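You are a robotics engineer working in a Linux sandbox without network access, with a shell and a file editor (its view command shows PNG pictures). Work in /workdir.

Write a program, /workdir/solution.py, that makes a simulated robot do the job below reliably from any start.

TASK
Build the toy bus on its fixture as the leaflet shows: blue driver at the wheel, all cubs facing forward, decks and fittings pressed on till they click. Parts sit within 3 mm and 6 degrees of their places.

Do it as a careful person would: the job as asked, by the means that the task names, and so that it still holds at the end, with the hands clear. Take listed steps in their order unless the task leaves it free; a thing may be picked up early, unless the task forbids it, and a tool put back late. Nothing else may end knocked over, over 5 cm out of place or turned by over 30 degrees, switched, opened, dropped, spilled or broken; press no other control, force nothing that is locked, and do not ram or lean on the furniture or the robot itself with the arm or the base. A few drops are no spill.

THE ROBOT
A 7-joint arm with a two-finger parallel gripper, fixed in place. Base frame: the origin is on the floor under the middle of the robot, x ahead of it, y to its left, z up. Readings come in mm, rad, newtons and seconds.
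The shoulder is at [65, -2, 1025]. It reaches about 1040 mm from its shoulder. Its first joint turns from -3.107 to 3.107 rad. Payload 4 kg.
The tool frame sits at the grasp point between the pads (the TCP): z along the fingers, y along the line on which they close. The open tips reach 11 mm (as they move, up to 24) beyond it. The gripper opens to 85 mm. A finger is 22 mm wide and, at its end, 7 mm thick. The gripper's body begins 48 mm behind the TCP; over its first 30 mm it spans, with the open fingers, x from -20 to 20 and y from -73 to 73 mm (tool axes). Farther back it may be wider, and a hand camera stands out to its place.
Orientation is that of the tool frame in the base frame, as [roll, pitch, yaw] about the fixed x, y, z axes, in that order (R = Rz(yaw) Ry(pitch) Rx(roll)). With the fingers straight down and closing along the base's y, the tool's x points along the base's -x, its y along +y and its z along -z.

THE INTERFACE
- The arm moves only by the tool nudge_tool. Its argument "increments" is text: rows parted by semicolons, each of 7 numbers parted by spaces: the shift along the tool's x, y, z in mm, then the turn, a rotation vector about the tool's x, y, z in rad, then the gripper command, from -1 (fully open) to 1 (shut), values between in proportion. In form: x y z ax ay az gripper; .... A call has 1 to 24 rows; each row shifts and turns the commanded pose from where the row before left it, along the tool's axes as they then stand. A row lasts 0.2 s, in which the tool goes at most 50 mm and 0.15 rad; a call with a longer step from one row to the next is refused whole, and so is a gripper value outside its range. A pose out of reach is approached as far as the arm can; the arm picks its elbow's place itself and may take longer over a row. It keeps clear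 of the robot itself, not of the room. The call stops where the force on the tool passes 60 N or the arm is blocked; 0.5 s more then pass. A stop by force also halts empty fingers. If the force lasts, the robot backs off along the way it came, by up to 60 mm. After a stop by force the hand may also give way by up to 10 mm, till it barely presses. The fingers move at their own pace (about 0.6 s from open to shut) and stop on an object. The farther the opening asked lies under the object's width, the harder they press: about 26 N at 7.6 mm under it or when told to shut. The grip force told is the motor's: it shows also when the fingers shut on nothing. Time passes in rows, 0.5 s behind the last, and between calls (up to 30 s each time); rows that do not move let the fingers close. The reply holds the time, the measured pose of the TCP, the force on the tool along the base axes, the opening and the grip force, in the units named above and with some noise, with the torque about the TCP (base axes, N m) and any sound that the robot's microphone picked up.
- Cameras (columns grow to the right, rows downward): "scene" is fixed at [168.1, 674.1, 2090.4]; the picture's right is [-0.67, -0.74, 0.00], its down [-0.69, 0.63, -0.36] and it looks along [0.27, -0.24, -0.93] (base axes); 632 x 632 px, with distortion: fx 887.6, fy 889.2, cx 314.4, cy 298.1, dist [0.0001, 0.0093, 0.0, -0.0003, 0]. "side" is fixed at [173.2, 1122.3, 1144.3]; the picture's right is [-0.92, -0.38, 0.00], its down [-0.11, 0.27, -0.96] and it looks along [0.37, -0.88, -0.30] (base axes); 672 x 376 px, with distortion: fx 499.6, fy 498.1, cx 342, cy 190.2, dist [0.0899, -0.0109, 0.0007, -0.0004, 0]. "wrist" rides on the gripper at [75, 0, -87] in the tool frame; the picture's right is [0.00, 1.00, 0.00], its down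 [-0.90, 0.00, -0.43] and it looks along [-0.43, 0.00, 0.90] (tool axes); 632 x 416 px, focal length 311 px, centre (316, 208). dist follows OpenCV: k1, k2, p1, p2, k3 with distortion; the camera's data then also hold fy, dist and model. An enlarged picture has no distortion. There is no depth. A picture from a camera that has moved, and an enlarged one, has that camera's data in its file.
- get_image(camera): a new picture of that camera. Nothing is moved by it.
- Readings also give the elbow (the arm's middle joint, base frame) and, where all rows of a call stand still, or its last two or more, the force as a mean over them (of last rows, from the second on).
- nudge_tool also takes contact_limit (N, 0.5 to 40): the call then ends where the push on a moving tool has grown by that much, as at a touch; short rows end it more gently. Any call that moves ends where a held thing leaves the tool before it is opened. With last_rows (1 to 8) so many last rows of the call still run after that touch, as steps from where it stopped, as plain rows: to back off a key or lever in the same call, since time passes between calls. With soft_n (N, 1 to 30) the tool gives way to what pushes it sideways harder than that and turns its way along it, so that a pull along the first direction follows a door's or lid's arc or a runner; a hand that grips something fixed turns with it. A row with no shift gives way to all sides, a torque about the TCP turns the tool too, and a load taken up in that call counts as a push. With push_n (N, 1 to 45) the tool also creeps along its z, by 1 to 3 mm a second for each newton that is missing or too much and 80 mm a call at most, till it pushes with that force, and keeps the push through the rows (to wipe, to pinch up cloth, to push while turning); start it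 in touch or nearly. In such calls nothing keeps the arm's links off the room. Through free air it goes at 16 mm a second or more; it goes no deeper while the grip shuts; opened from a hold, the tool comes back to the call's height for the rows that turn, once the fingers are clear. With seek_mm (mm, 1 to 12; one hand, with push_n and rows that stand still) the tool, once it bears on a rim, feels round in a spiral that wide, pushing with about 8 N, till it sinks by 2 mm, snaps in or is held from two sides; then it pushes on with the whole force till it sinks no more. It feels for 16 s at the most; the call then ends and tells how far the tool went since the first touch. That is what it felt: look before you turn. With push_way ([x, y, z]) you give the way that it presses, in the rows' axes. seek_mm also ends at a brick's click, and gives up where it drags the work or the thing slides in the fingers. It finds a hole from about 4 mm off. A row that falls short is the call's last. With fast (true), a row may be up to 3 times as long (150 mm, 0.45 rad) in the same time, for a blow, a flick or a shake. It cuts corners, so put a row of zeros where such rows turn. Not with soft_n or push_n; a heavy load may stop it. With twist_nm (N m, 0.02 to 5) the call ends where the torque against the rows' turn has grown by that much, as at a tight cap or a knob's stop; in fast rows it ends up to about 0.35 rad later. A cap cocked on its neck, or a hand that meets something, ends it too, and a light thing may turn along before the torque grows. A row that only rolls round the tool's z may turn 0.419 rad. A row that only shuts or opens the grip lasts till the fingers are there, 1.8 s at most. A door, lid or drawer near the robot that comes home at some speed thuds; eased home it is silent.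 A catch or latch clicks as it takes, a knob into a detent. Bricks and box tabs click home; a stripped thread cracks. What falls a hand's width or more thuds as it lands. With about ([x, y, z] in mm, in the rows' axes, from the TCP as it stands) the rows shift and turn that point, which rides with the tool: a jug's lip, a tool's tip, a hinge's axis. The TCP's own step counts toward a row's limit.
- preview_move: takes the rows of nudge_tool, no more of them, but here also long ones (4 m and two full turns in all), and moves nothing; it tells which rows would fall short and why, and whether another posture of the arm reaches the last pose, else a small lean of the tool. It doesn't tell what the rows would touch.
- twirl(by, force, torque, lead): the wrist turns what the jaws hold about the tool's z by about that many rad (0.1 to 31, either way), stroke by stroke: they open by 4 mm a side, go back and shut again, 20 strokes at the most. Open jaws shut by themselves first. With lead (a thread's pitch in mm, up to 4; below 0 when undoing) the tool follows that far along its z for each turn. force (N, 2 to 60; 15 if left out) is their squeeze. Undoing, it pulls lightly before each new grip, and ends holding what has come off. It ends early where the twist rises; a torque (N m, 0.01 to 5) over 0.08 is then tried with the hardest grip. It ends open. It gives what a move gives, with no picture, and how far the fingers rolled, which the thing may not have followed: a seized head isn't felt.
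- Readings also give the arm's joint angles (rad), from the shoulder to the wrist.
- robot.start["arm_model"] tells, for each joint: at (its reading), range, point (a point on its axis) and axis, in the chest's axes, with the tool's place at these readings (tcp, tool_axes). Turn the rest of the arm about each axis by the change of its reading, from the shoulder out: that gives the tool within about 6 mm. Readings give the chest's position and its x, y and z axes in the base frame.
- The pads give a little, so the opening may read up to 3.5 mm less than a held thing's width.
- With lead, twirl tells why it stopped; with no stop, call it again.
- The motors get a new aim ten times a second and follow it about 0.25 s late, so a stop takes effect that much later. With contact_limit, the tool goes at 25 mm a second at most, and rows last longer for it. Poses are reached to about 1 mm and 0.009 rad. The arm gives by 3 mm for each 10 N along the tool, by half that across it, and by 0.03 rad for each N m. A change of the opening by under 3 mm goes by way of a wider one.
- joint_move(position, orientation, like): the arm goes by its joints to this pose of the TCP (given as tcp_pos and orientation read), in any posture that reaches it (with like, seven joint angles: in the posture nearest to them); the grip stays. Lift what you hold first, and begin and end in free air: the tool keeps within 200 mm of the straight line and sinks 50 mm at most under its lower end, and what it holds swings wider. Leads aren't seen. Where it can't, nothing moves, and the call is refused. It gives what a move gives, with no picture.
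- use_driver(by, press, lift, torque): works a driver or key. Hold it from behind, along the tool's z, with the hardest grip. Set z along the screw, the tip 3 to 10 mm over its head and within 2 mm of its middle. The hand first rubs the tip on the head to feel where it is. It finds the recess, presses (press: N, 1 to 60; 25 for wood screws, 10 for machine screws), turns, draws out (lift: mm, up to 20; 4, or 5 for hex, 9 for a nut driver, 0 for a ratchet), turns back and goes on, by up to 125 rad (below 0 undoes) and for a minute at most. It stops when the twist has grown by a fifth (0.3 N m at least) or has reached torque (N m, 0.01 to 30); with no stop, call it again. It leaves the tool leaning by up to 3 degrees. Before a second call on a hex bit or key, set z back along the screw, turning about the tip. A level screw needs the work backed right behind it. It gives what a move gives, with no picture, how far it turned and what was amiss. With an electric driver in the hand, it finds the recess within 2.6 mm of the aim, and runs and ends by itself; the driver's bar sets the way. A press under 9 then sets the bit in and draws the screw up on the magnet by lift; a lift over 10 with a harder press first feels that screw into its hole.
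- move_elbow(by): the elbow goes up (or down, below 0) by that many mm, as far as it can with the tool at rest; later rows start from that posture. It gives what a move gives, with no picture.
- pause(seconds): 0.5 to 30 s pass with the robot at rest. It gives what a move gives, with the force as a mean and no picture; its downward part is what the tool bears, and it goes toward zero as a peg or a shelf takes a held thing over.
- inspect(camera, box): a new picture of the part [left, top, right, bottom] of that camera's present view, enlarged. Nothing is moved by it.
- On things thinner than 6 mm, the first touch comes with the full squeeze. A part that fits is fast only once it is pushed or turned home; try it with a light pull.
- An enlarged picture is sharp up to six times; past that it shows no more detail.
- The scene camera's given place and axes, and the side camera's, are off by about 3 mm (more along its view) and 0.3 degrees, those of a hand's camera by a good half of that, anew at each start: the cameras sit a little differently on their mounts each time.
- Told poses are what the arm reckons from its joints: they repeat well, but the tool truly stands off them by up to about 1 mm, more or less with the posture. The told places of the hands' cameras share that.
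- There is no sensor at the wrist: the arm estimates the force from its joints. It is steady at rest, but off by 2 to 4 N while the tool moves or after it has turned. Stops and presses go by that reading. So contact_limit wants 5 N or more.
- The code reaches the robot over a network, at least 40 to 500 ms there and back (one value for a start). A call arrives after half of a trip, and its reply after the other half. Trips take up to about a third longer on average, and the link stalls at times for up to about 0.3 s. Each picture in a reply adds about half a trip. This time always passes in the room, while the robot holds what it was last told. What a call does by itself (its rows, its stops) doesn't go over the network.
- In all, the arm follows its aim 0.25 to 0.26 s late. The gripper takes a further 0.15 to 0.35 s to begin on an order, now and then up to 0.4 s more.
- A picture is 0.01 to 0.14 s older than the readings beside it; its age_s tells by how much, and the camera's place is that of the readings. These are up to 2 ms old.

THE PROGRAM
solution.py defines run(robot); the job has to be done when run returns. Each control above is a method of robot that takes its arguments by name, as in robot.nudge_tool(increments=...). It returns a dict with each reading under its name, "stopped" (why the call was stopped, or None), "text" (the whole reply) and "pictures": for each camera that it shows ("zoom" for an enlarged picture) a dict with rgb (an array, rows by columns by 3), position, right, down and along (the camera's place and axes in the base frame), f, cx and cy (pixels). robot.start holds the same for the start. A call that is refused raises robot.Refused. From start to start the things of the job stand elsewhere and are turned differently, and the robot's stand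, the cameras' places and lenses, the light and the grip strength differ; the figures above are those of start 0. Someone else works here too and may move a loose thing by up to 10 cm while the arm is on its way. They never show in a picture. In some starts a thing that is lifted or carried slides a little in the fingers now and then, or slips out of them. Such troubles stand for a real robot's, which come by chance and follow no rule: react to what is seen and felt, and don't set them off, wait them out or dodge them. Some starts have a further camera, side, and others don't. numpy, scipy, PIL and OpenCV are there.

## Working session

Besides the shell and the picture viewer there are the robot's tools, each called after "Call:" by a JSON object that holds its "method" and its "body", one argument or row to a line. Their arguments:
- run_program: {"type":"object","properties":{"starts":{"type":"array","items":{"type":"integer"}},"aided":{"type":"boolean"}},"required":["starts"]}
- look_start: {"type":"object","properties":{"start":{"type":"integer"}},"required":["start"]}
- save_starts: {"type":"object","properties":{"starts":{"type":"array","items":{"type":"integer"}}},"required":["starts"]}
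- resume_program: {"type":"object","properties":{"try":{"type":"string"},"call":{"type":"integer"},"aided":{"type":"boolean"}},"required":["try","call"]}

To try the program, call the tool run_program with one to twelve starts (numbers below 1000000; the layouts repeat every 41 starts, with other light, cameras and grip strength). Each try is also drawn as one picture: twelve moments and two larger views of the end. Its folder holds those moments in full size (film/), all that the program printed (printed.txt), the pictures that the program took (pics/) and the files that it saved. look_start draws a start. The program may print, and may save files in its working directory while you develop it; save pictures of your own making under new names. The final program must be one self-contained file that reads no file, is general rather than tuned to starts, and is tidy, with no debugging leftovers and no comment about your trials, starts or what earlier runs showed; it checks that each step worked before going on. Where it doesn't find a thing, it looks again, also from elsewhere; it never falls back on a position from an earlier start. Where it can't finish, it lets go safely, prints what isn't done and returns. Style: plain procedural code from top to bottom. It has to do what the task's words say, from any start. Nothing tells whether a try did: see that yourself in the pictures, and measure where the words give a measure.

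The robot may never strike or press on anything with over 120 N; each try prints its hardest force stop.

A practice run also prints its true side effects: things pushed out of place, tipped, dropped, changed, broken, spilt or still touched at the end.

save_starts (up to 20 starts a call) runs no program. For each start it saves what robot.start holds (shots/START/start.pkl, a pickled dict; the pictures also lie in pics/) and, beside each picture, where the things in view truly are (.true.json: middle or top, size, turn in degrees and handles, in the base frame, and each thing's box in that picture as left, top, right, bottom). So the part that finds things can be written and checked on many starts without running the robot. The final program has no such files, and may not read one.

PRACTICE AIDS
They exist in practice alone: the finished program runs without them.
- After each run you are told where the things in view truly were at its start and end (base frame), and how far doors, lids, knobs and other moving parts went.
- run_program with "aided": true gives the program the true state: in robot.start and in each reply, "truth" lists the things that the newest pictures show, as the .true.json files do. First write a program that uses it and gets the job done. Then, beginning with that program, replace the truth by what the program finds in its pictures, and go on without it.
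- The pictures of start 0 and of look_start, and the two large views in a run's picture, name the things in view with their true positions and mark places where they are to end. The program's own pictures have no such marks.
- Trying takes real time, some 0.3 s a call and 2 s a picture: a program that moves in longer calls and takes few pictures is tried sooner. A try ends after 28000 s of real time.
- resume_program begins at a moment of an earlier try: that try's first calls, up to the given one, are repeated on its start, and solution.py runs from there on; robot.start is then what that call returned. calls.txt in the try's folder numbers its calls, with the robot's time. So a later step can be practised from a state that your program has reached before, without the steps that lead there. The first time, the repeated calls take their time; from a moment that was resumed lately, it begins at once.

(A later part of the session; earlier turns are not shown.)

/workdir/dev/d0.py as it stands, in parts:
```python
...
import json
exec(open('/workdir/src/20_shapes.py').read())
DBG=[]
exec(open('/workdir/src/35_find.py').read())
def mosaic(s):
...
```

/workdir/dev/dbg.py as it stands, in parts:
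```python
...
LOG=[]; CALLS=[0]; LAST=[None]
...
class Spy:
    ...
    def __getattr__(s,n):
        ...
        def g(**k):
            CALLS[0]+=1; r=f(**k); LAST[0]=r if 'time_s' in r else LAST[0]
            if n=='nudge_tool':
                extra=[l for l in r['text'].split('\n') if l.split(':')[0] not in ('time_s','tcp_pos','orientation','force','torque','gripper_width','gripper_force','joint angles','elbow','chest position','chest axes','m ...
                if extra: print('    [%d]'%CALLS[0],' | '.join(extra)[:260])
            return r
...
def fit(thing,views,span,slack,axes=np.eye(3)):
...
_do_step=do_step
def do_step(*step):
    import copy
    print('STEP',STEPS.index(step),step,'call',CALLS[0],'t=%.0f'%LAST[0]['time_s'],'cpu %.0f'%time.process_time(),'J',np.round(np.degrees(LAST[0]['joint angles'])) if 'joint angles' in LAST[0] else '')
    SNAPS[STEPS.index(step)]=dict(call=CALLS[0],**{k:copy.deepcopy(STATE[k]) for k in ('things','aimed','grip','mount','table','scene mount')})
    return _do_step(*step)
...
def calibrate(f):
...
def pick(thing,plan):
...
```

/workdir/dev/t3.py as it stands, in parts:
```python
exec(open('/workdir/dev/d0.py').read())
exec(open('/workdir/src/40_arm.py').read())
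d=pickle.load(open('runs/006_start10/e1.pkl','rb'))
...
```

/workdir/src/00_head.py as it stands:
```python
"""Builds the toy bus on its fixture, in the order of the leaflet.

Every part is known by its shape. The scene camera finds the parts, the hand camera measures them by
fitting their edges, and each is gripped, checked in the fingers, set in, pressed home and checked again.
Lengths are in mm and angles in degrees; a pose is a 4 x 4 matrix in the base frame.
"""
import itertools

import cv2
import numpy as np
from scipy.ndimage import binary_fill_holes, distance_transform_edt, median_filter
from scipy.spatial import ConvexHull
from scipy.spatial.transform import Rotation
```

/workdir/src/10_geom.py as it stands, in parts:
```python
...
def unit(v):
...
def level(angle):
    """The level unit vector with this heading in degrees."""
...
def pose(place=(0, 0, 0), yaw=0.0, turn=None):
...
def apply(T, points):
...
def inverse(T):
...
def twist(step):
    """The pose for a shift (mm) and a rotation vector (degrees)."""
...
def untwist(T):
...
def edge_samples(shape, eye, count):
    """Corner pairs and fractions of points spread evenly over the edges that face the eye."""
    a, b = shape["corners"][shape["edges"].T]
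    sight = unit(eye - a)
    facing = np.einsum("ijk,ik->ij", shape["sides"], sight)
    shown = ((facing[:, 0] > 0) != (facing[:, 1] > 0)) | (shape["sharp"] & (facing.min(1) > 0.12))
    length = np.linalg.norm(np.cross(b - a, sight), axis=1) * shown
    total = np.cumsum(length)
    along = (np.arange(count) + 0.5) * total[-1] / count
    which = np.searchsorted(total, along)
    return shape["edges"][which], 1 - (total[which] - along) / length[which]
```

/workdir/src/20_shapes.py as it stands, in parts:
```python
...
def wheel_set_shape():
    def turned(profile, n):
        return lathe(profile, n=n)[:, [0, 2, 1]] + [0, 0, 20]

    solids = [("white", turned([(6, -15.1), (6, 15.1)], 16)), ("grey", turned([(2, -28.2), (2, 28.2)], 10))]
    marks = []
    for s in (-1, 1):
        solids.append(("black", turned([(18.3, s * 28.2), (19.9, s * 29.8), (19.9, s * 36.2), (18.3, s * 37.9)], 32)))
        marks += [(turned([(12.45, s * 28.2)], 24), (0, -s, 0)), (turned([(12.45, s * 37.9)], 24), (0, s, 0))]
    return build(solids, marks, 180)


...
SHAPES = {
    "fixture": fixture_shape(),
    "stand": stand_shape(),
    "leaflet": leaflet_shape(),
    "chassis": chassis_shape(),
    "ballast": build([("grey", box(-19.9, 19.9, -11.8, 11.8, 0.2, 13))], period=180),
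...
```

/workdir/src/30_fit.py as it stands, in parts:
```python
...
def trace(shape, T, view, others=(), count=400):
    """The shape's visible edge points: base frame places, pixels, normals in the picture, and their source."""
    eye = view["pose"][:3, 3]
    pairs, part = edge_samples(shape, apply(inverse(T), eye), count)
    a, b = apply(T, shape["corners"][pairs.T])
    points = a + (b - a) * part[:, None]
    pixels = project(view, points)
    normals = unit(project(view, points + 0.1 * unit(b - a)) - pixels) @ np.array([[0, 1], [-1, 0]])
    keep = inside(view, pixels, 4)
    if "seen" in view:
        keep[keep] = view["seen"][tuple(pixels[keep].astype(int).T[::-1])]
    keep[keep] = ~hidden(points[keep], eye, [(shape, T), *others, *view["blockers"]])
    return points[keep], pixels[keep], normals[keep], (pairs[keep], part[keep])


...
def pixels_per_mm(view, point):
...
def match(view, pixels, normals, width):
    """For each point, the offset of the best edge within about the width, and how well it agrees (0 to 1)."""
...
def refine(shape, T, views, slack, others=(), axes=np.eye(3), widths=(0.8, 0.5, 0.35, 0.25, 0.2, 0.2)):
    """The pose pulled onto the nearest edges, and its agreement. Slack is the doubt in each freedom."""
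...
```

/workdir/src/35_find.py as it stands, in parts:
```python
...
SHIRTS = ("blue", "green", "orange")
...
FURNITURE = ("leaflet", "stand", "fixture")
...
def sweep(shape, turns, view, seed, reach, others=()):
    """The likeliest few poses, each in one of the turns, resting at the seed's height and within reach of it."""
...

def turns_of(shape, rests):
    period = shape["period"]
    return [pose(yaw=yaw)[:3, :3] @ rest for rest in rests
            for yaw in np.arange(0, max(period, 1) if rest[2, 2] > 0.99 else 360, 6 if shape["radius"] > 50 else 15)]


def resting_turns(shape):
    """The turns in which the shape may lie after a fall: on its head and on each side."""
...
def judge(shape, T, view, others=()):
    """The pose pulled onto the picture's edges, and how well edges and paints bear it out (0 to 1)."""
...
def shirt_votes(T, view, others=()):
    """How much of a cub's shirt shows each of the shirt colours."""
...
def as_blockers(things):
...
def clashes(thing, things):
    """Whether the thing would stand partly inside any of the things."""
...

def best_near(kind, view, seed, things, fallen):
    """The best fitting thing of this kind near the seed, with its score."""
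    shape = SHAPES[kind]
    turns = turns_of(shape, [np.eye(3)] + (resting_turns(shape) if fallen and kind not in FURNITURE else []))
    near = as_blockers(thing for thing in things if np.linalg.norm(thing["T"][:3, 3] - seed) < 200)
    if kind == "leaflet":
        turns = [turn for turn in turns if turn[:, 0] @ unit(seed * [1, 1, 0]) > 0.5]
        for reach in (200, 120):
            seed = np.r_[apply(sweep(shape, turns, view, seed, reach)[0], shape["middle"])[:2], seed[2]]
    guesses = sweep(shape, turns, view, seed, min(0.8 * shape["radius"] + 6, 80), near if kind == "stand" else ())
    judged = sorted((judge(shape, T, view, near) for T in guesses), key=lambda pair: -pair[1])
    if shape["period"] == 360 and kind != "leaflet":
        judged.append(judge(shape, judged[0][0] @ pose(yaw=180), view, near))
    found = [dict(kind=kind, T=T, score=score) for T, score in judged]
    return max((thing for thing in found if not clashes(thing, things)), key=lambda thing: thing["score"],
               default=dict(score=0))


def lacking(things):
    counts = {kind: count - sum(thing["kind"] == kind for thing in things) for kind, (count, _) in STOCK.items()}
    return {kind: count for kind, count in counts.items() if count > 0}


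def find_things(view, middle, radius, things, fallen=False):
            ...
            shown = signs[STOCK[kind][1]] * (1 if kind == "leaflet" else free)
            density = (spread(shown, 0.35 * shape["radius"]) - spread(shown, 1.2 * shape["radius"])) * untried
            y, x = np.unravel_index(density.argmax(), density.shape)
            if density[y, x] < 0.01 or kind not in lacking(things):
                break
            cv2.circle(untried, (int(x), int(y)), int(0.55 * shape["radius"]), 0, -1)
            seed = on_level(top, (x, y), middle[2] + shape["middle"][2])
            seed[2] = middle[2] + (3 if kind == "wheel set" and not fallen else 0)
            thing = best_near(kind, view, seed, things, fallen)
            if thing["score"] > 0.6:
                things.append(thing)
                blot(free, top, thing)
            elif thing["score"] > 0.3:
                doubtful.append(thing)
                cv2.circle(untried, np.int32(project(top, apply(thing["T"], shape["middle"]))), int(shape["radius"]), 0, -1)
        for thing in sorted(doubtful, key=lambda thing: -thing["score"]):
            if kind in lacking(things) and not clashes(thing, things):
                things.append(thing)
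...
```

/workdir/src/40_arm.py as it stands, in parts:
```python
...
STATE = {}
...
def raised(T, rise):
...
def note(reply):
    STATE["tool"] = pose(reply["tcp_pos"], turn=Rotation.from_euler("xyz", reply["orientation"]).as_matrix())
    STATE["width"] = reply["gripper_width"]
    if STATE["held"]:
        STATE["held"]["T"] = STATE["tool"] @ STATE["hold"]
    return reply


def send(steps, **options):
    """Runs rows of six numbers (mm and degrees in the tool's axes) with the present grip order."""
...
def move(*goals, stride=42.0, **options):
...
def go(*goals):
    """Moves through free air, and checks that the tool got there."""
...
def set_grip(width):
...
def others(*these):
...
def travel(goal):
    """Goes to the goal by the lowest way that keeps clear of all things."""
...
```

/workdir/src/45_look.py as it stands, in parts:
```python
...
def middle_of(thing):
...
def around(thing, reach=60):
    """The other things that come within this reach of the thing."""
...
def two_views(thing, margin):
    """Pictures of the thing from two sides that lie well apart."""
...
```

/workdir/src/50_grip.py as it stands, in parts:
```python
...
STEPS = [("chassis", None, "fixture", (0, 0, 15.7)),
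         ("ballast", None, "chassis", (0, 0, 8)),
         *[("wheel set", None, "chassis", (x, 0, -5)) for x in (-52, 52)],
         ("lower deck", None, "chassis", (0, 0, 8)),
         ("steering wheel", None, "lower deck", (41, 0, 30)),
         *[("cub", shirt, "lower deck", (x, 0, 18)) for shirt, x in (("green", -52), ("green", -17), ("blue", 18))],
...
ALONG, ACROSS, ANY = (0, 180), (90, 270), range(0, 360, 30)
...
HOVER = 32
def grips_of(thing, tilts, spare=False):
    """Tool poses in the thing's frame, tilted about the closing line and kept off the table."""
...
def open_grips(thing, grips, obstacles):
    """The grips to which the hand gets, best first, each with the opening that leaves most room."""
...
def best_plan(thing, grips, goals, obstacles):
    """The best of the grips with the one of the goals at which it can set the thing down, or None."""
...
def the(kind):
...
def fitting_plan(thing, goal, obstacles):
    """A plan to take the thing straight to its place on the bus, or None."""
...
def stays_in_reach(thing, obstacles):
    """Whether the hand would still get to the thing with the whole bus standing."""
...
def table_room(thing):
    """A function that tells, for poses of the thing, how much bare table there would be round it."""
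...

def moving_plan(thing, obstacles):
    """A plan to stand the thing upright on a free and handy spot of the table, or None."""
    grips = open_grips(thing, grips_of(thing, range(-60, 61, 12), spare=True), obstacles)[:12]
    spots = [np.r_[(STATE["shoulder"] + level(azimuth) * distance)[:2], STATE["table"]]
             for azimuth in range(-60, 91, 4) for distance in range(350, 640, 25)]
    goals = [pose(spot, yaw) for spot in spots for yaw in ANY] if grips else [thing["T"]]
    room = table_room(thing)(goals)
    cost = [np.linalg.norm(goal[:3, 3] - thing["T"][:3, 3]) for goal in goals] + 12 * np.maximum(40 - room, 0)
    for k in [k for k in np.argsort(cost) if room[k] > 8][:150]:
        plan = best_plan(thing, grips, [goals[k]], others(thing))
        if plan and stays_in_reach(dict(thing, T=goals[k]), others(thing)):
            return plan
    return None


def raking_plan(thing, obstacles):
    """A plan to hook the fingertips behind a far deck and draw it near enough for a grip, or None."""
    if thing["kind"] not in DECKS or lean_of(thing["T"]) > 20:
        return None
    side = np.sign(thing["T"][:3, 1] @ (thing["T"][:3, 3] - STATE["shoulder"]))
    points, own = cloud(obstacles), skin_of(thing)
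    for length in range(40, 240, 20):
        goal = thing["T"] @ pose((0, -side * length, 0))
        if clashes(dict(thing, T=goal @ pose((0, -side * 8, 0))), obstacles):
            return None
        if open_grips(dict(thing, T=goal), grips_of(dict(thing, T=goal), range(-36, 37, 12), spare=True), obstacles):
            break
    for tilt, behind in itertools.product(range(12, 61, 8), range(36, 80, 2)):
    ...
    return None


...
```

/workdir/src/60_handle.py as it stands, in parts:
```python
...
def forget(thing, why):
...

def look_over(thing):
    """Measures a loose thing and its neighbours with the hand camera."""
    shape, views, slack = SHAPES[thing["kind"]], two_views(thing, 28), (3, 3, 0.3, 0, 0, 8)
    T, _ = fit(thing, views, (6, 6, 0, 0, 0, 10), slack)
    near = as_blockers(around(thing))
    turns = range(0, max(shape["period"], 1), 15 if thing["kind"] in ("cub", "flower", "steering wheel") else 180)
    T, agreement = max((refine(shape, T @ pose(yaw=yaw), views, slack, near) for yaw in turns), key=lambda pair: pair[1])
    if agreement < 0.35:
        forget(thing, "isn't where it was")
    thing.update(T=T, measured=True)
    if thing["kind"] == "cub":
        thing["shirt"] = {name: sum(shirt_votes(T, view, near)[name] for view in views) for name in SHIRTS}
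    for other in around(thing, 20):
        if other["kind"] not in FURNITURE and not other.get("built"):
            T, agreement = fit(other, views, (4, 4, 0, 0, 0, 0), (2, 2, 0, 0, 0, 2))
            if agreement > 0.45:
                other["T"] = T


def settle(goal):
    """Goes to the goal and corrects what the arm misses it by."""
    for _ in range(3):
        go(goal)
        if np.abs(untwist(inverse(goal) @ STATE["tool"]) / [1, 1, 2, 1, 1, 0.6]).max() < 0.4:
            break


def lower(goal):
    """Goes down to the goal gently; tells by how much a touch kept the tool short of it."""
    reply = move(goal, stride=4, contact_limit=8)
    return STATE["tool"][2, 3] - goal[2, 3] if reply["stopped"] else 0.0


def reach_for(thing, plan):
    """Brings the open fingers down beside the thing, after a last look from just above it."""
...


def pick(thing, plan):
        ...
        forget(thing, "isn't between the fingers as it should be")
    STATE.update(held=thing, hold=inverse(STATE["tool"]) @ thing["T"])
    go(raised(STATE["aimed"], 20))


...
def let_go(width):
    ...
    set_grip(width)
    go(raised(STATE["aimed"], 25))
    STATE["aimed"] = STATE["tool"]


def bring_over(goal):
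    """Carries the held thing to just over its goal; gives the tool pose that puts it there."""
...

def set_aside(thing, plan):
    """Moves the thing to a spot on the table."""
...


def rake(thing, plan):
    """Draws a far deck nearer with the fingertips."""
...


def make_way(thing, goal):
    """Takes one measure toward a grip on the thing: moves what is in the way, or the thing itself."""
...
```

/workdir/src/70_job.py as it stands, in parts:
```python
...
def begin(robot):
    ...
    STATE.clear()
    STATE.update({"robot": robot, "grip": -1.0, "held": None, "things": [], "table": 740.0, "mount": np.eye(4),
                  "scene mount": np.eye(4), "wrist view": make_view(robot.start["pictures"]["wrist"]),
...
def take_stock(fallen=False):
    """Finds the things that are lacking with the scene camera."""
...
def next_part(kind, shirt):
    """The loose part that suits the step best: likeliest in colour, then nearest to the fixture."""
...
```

```bash
cd /workdir; python3 - <<'EOF'
p='src/10_geom.py'; s=open(p).read()
s=s.replace('''"""Corner pairs and fractions of points spread evenly over the edges that face the eye."""''','''"""Corner pairs and fractions of points spread evenly over the edges that face the eye, and their pitch."""''')
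s=s.replace('''1 - (total[which] - along) / length[which]\n''','''1 - (total[which] - along) / length[which], total[-1] / count\n''')
open(p,'w').write(s)
p='src/30_fit.py'; s=open(p).read()
s=s.replace("normals in the picture, and their source.","normals in the picture, and their pitch.").replace("pairs, part = edge_samples","pairs, part, pitch = edge_samples").replace("normals[keep], (pairs[keep], part[keep])","normals[keep], pitch")
s=s.rstrip('\n')+'''


def evidence(shape, T, views, others=(), width=0.3):
    """The length of edges that the views bear out, less a fifth of all that should show."""
    total = 0.0
    for view in views:
        _, pixels, normals, pitch = trace(shape, T, view, others)
        if len(pixels):
            total += pitch * (match(view, pixels, normals, max(width * pixels_per_mm(view, T[:3, 3]), 1.0))[1] - 0.2).sum()
    return total


'''
open(p,'w').write(s)
p='src/35_find.py'; s=open(p).read()
a=s.index('def best_near'); b=s.index('def lacking')
s=s[:a]+'''def best_near(kind, view, seed, things, rest=np.eye(3)):
    """The best fitting thing of this kind near the seed that rests in this way, with its score."""
    shape = SHAPES[kind]
    turns = turns_of(shape, rest)
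    near = as_blockers(thing for thing in things if np.linalg.norm(thing["T"][:3, 3] - seed) < 200)
    if kind == "leaflet":
        turns = [turn for turn in turns if turn[:, 0] @ unit(seed * [1, 1, 0]) > 0.5]
        for reach in (200, 120):
            seed = np.r_[apply(sweep(shape, turns, view, seed, reach)[0], shape["middle"])[:2], seed[2]]
    guesses = sweep(shape, turns, view, seed, min(0.8 * shape["radius"] + 6, 80), near if kind == "stand" else ())
    judged = sorted((judge(shape, T, view, near) for T in guesses), key=lambda pair: -pair[1])
    if shape["period"] == 360 and kind != "leaflet":
        judged.append(judge(shape, turned(shape, judged[0][0], 180), view, near))
    found = [dict(kind=kind, T=T, score=score) for T, score in judged]
    return max((thing for thing in found if not clashes(thing, things)), key=lambda thing: thing["score"],
               default=dict(score=0))


'''+s[b:]
s=s.replace('''def turns_of(shape, rests):
    period = shape["period"]
    return [pose(yaw=yaw)[:3, :3] @ rest for rest in rests
            for yaw in np.arange(0, max(period, 1) if rest[2, 2] > 0.99 else 360, 6 if shape["radius"] > 50 else 15)]
''','''def turned(shape, T, yaw):
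    """The pose turned about the upright line through the shape's middle."""
    middle = apply(T, shape["middle"])
    return pose(middle, yaw) @ pose(-middle) @ T


def turns_of(shape, rest):
    period = max(shape["period"], 1) if abs(rest[2, 2]) > 0.99 else 360
    return [pose(yaw=yaw)[:3, :3] @ rest for yaw in np.arange(0, period, 6 if shape["radius"] > 50 else 15)]
''')
s=s.replace('''            thing = best_near(kind, view, seed, things, fallen)
''','''            thing = best_near(kind, view, seed, things)
            if fallen and thing["score"] < 0.45:
                thing = max([thing] + [best_near(kind, view, seed, things, rest) for rest in resting_turns(shape)],
                            key=lambda thing: thing["score"])
''')
open(p,'w').write(s)
p='src/20_shapes.py'; s=open(p).read()
s=s.replace("def turned(profile, n):","def on_axle(profile, n):").replace("turned([","on_axle([")
open(p,'w').write(s)

p='src/40_arm.py'; s=open(p).read()
s=s.replace('''    STATE["width"] = reply["gripper_width"]
''','''    STATE["width"], STATE["squeeze"] = reply["gripper_width"], reply["gripper_force"]
    STATE["clicks"] += len(re.findall("snap|click", str(reply.get("heard"))))
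''')
open(p,'w').write(s)
p='src/00_head.py'; s=open(p).read()
s=s.replace("import itertools\n","import itertools\nimport re\n"); open(p,'w').write(s)

p='src/50_grip.py'; s=open(p).read()
a=s.index('def moving_plan'); b=s.index('def raking_plan')
s=s[:a]+'''def parking_plan(thing, grips):
    """A plan to stand the thing upright on a free and handy spot of the table with one of the grips, or None."""
    spots = [np.r_[(STATE["shoulder"] + level(azimuth) * distance)[:2], STATE["table"]]
             for azimuth in range(-60, 91, 4) for distance in range(350, 640, 25)]
    goals = [pose(spot, yaw) for spot in spots for yaw in ANY]
    room = table_room(thing)(goals)
    cost = [np.linalg.norm(goal[:3, 3] - thing["T"][:3, 3]) for goal in goals] + 12 * np.maximum(40 - room, 0)
    for k in [k for k in np.argsort(cost) if room[k] > 8][:150]:
        plan = best_plan(thing, grips, [goals[k]], others(thing))
        if plan and stays_in_reach(dict(thing, T=goals[k]), others(thing)):
            return plan
    return None


def moving_plan(thing, obstacles):
    """A plan to pick the thing up in any way and park it, or None."""
    grips = open_grips(thing, grips_of(thing, range(-60, 61, 12), spare=True), obstacles)[:12]
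    return parking_plan(thing, grips) if grips else None


'''+s[b:]
open(p,'w').write(s)

p='src/60_handle.py'; s=open(p).read()
a=s.index('def look_over'); b=s.index('def settle')
s=s[:a]+'''def look_over(thing):
    """Measures a loose thing and its neighbours with the hand camera."""
    kind, views, slack = thing["kind"], two_views(thing, 28), (3, 3, 0.3, 0, 0, 8)
    shape, near = SHAPES[kind], as_blockers(around(thing))

    def likeliest(guesses):
        return max((refine(shape, T, views, slack, near) for T in guesses),
                   key=lambda pair: evidence(shape, pair[0], views, near))

    T, _ = fit(thing, views, (6, 6, 0, 0, 0, 10), slack)
    yaws = range(0, shape["period"], 15) if kind in ("cub", "flower", "steering wheel") else (0, 180)
    T, agreement = likeliest(turned(shape, T, yaw) for yaw in yaws)
    if agreement < 0.45:
        seed = np.r_[middle_of(thing)[:2], STATE["table"]]
        found = [best_near(kind, views[0], seed, others(thing), rest) for rest in [np.eye(3)] + resting_turns(shape)]
        T, agreement = likeliest([T] + [guess["T"] for guess in found if guess["score"]])
    if agreement < 0.4:
        forget(thing, "isn't where it was")
    thing.update(T=T, measured=True)
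    if kind == "cub":
        thing["shirt"] = {name: sum(shirt_votes(T, view, near)[name] for view in views) for name in SHIRTS}
    for other in around(thing, 20):
        if other["kind"] not in FURNITURE and not other.get("built"):
            T, agreement = fit(other, views, (4, 4, 0, 0, 0, 0), (2, 2, 0, 0, 0, 2))
            if agreement > 0.5:
                other["T"] = T


'''+s[b:]
s=s.replace('''    reply = move(goal, stride=4, contact_limit=8)
''','''    reply = move(goal, stride=2.5, contact_limit=7)
''')
s=s.replace('''    STATE.update(held=thing, hold=inverse(STATE["tool"]) @ thing["T"])
''','''    STATE.update(held=thing, hold=inverse(STATE["tool"]) @ thing["T"], plan=plan)
''')
s=s.replace('''    go(raised(STATE["aimed"], 25))
    STATE["aimed"] = STATE["tool"]
''','''    move(raised(STATE["aimed"], 25))
''')
a=s.index('def set_aside'); b=s.index('def rake')
s=s[:a]+'''def set_down(thing, plan, tool):
    """Lowers the held thing onto the table and lets it go."""
    if not lower(raised(tool, 2)):
        push(raised(tool, -5), 5)
    thing.update(T=plan["goal"], measured=False)
    let_go(plan["opening"])


def set_aside(thing, plan):
    pick(thing, plan)
    set_down(thing, plan, bring_over(plan["goal"]))


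'''+s[b:]
s=s.replace('''def reach_for''','''def push(goal, force):
    """Creeps toward the goal till the force has grown by that much; the hand then eases off by itself."""
    start = STATE["aimed"]
    if not move(goal, stride=1, contact_limit=force)["stopped"]:
        move(start, stride=1, contact_limit=force)


def reach_for''')
open(p,'w').write(s)

p='src/70_job.py'; s=open(p).read()
s=s.replace('"held": None, "things"','"held": None, "clicks": 0, "things"')
a=s.index('def do_step')
s=s[:a]+'''def recover():
    """Brings the hand back to free air, empty; what it still holds is stood on the table."""
    thing = STATE["held"]
    move(raised(STATE["aimed"], 30))
    if thing and abs(STATE["width"] - STATE["plan"]["width"]) < 2.5:
        plan = parking_plan(thing, [dict(STATE["plan"], pose=inverse(STATE["hold"]))])
        tool = plan["goal"] @ plan["pose"]
        travel(raised(tool, HOVER))
        set_down(thing, plan, tool)
    elif thing:
        STATE.update(held=None, things=others(thing))
        set_grip(60)


def do_step(kind, shirt, support, place):
    """Works toward one step of the leaflet, measure by measure; tells whether it got done."""
    setbacks = 0
    for _ in range(30):
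        try:
            thing, goal = next_part(kind, shirt), the(support)["T"] @ pose(place)
            if lacking(STATE["things"]):
                take_stock(True)
            elif not thing.get("measured"):
                look_over(thing)
            elif plan := fitting_plan(thing, goal, others(thing)):
                fit_on(thing, plan, the(support))
                return True
            else:
                make_way(thing, goal)
        except Setback as setback:
            print("Setback:", setback)
            recover()
            setbacks += 1
            if setbacks > 5:
                break
    return False


def run(robot):
    begin(robot)
    take_stock()
    calibrate(the("fixture"))
    for number, step in enumerate(STEPS):
        if not do_step(*step):
            print("Not done:", ", ".join(step[0] for step in STEPS[number:]))
            break
'''
open(p,'w').write(s)

p='dev/dbg.py'; s=open(p).read()
s=s.replace("CALLS[0]+=1;","""CALLS[0]+=1; PICS[0]+=n in('inspect','get_image')
            assert PICS[0]<MAXPICS,'too many pictures'
           """).replace("LOG=[];","PICS=[0]; MAXPICS=230; LOG=[];")
open(p,'w').write(s)
EOF
cat > dev/e3.py <<'EOF'


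def fit_on(thing, plan, support):
    pick(thing, plan)
    goal=plan['goal']
    tool = bring_over(goal)
    short=lower(raised(tool,5)); c0=STATE['clicks']
    print('  first short %.1f'%short, 'J',np.round(np.degrees(LAST[0]['joint angles'])))
    f0=np.array(send([np.zeros(6)]*2)['force'])
    def show(r,tag=''):
        e=untwist(inverse(goal)@thing['T'])
        print('    %s dz %.1f xy %.1f %.1f r'%(tag,e[2],e[0],e[1]),e[3:].round(1),'F',(np.array(r['force'])-f0).round(1),'w %.1f'%r['gripper_width'],r.get('heard') or '')
    aimed=STATE['aimed']; down=inverse(aimed)[:3,:3]@[0,0,-1.]; total=0
    def row(d): return note(STATE['robot'].nudge_tool(increments=' '.join('%.4f'%v for v in [*(down*d),0,0,0,STATE['grip']])))
    for k in range(16):
        r=row(1.2); total+=1.2
        show(r,'%d'%k)
        if r['stopped'] or r['force'][2]-f0[2]>(6 if STATE['clicks']>c0 or thing['kind'] in ('cub','chassis') else 0.6*STATE['squeeze']): break
    r=row(-(total-(aimed[2,3]-STATE['tool'][2,3]))); show(r,'back')
    STATE['aimed']=STATE['tool']
    let_go(plan['width']+6)
    thing.update(built=True,T=goal)
    views=two_views(thing,14)
    T,a=fit(thing,views,(2,2,3,0,0,5),(2,2,3,3,3,5))
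    S,b=fit(support,views,(0,0,0,0,0,0),(1,1,1,0,0,1))
    print('  VERIFY',untwist(inverse(goal)@T),'rel',(inverse(S)@T)[:3,3])
    e=untwist(inverse(goal)@T)
    if a>0.4 and np.abs(e[:3]).max()<2 : thing['T']=goal@twist(e*[1,1,0,0,0,1])
EOF
dev/mk.sh dev/e3.py dev/dbg.py && echo ok
```

```text
ok
```

Call:
{"method": "run_program", "body": {
  "starts": [17]
}}

```text
start 17: the program ran to its end; ended at 1017 s after 700 calls; force stops 0; side effects: none; picture: runs/011_start17/film.png
truly, at the start (base frame, mm): bus chassis middle [498.0, 456.0, 750.0], turned 122.0 degrees; ballast weight middle [485.0, 38.0, 746.0], turned 14.0 degrees; wheel set middle [515.0, -64.0, 763.0], turned -90.0 degrees; wheel set middle [515.0, -126.0, 763.0], turned -90.0 degrees; windscreen middle [378.0, 94.0, 755.0], turned 145.0 degrees; blue driver cub middle [696.0, 159.0, 761.0], turned -175.0 degrees; green passenger cub middle [698.0, 56.0, 761.0], turned -72.0 degrees; green passenger cub middle [781.0, 36.0, 761.0], turned 89.0 degrees; orange passenger cub middle [699.0, -9.0, 761.0], turned 4.0 degrees; orange passenger cub middle [729.0, -60.0, 761.0], turned 134.0 degrees; orange passenger cub middle [834.0, -177.0, 761.0], turned -143.0 degrees; lower deck middle [613.0, 430.0, 759.0], turned -90.0 degrees; steering wheel middle [470.0, 182.0, 748.0], turned -17.0 degrees; deck pillar middle [450.0, -167.0, 765.0], turned 58.0 degrees; deck pillar middle [653.0, 21.0, 765.0], turned 146.0 degrees; deck pillar middle [666.0, -135.0, 765.0], turned -83.0 degrees
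truly, at the end (base frame, mm): bus chassis middle [601.0, 140.0, 766.0], turned -90.0 degrees; ballast weight middle [601.0, 140.0, 770.0], turned 90.0 degrees; wheel set middle [601.0, 192.0, 771.0], turned 90.0 degrees; wheel set middle [602.0, 88.0, 771.0], turned 90.0 degrees; windscreen middle [600.0, 109.0, 859.0], turned 91.0 degrees; blue driver cub middle [601.0, 121.0, 803.0], turned 5.0 degrees; green passenger cub middle [601.0, 191.0, 803.0], turned 3.0 degrees; green passenger cub middle [601.0, 156.0, 803.0], turned 1.0 degrees; orange passenger cub middle [600.0, 194.0, 861.0], turned 4.0 degrees; orange passenger cub middle [600.0, 162.0, 861.0], turned 2.0 degrees; orange passenger cub middle [601.0, 128.0, 861.0], turned 3.0 degrees; lower deck middle [601.0, 140.0, 783.0], turned -90.0 degrees; steering wheel middle [601.0, 99.0, 802.0], turned 18.0 degrees; deck pillar middle [620.0, 96.0, 819.0], turned 89.0 degrees; deck pillar middle [581.0, 216.0, 819.0], turned 121.0 degrees; deck pillar middle [619.0, 216.0, 819.0], turned -43.0 degrees
7. -114.]
    0 dz 4.5 xy -0.3 0.2 r [-0.1 -0.1 -0.1] F [ 0.2 -0.5  0.1] w 25.2 
    1 dz 3.3 xy -0.4 0.1 r [-0.1 -0.1 -0.1] F [ 0.2 -0.2  0. ] w 25.2 
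    2 dz 2.0 xy -0.4 -0.0 r [-0.1 -0.1 -0.1] F [ 0.9 -0.5 -0.2] w 25.2 
    3 dz 0.8 xy -0.3 0.1 r [-0.1 -0.1 -0.1] F [ 0.4 -1.1 -0.9] w 25.2 
    4 dz -0.4 xy -0.2 -0.2 r [-0.1 -0.1 -0.1] F [-0.1  0.1 -0.2] w 25.2 
    5 dz -1.6 xy -0.1 -0.2 r [-0.1 -0.1 -0.1] F [0.5 0.7 0.3] w 25.2 
    6 dz -1.7 xy -0.3 -0.1 r [-0.1 -0.  -0.1] F [0.7 1.  2.3] w 25.2 
    7 dz -1.7 xy -0.3 -0.0 r [-0.1 -0.  -0.1] F [-0.2  0.7  3.7] w 25.2 
    8 dz -1.8 xy -0.3 0.1 r [ 0.   0.  -0.1] F [-0.8 -0.4  4.7] w 25.2 
    9 dz -1.8 xy -0.3 0.1 r [ 0.   0.  -0.1] F [-1.6 -0.4  6.2] w 25.2 
    back dz -1.6 xy -0.2 -0.0 r [-0.1 -0.1 -0. ] F [0.  0.2 0.6] w 25.2 
  fit[663] fit_on cub a=0.67 d= [ 0.34  0.29 -1.28  0.06 -0.12  0.9 ]
  fit[663] fit_on upper deck a=0.78 d= [ 0.1  -0.03  0.56 -0.    0.   -0.11]
  VERIFY [-0.31  0.38 -1.28  0.13  0.06  0.9 ] rel [-6.34  0.26  4.16]
STEP 19 ('cub', 'orange', 'upper deck', (27, 0, 6)) call 663 t=960 cpu 48 J [-10.  53. -63.  67.  46.  84.  61.]
  fit[668] look_over cub a=0.68 d= [-1.74 -1.3   0.51 -0.   -0.    0.66]
  pick cub [ 834.49 -177.86  741.54] yaw 127.0 tilt 24 w 25.2 37.2 room 5.7 to [600.96 128.81 842.9 ] {'blue': 0.0, 'green': 0.0, 'orange': 1.64}
  fit[671] reach_for cub a=0.73 d= [ 0.17  0.1   0.   -0.   -0.   -0.48]
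  held w=25.2 f=20.5
  fit[678] look_in_hand cub a=0.55 d= [-0.35 -0.27  0.07 -0.04  0.02  1.64]
  first short 0.0 J [-33.  65. -77.  80.  44.  67.  55.]
    0 dz 4.3 xy 0.2 -0.0 r [ 0.2 -0.2  0.4] F [ 0.1 -0.4  1.3] w 25.2 
    1 dz 2.7 xy 0.2 -0.3 r [ 0.1 -0.3  0.4] F [ 0.6 -0.1  2. ] w 25.2 
    2 dz 1.8 xy 0.1 -0.1 r [ 0.2 -0.2  0.4] F [0.2 0.2 1.6] w 25.2 
    3 dz 0.3 xy 0.2 -0.0 r [ 0.1 -0.3  0.4] F [ 0.1 -1.1  1.5] w 25.2 
    4 dz -0.7 xy 0.2 -0.3 r [ 0.2 -0.2  0.4] F [ 0.7 -1.   1.8] w 25.2 
    5 dz -1.5 xy 0.4 -0.1 r [ 0.1 -0.3  0.4] F [-0.8 -0.5  2.5] w 25.2 
    6 dz -1.4 xy 0.3 0.4 r [ 0.  -0.3  0.3] F [-2.4 -1.8  4.4] w 25.2 
    7 dz -1.6 xy 0.2 -0.0 r [ 0.1 -0.1  0.4] F [-1.9 -0.7  5.5] w 25.2 
    8 dz -1.6 xy 0.2 0.1 r [ 0.2 -0.1  0.4] F [-2.2 -0.6  7.7] w 25.2 
    back dz -1.2 xy 0.7 0.7 r [0. 0. 0.] F [-1.6 -0.1  1.8] w 25.2 
  fit[700] fit_on cub a=0.69 d= [ 0.55  0.1  -1.34  0.28 -0.09  2.96]
  fit[700] fit_on upper deck a=0.73 d= [ 0.2   0.26  0.41 -0.   -0.   -0.12]
  VERIFY [-0.2   0.55 -1.33  0.1   0.28  2.96] rel [27.06  0.41  4.26]
```

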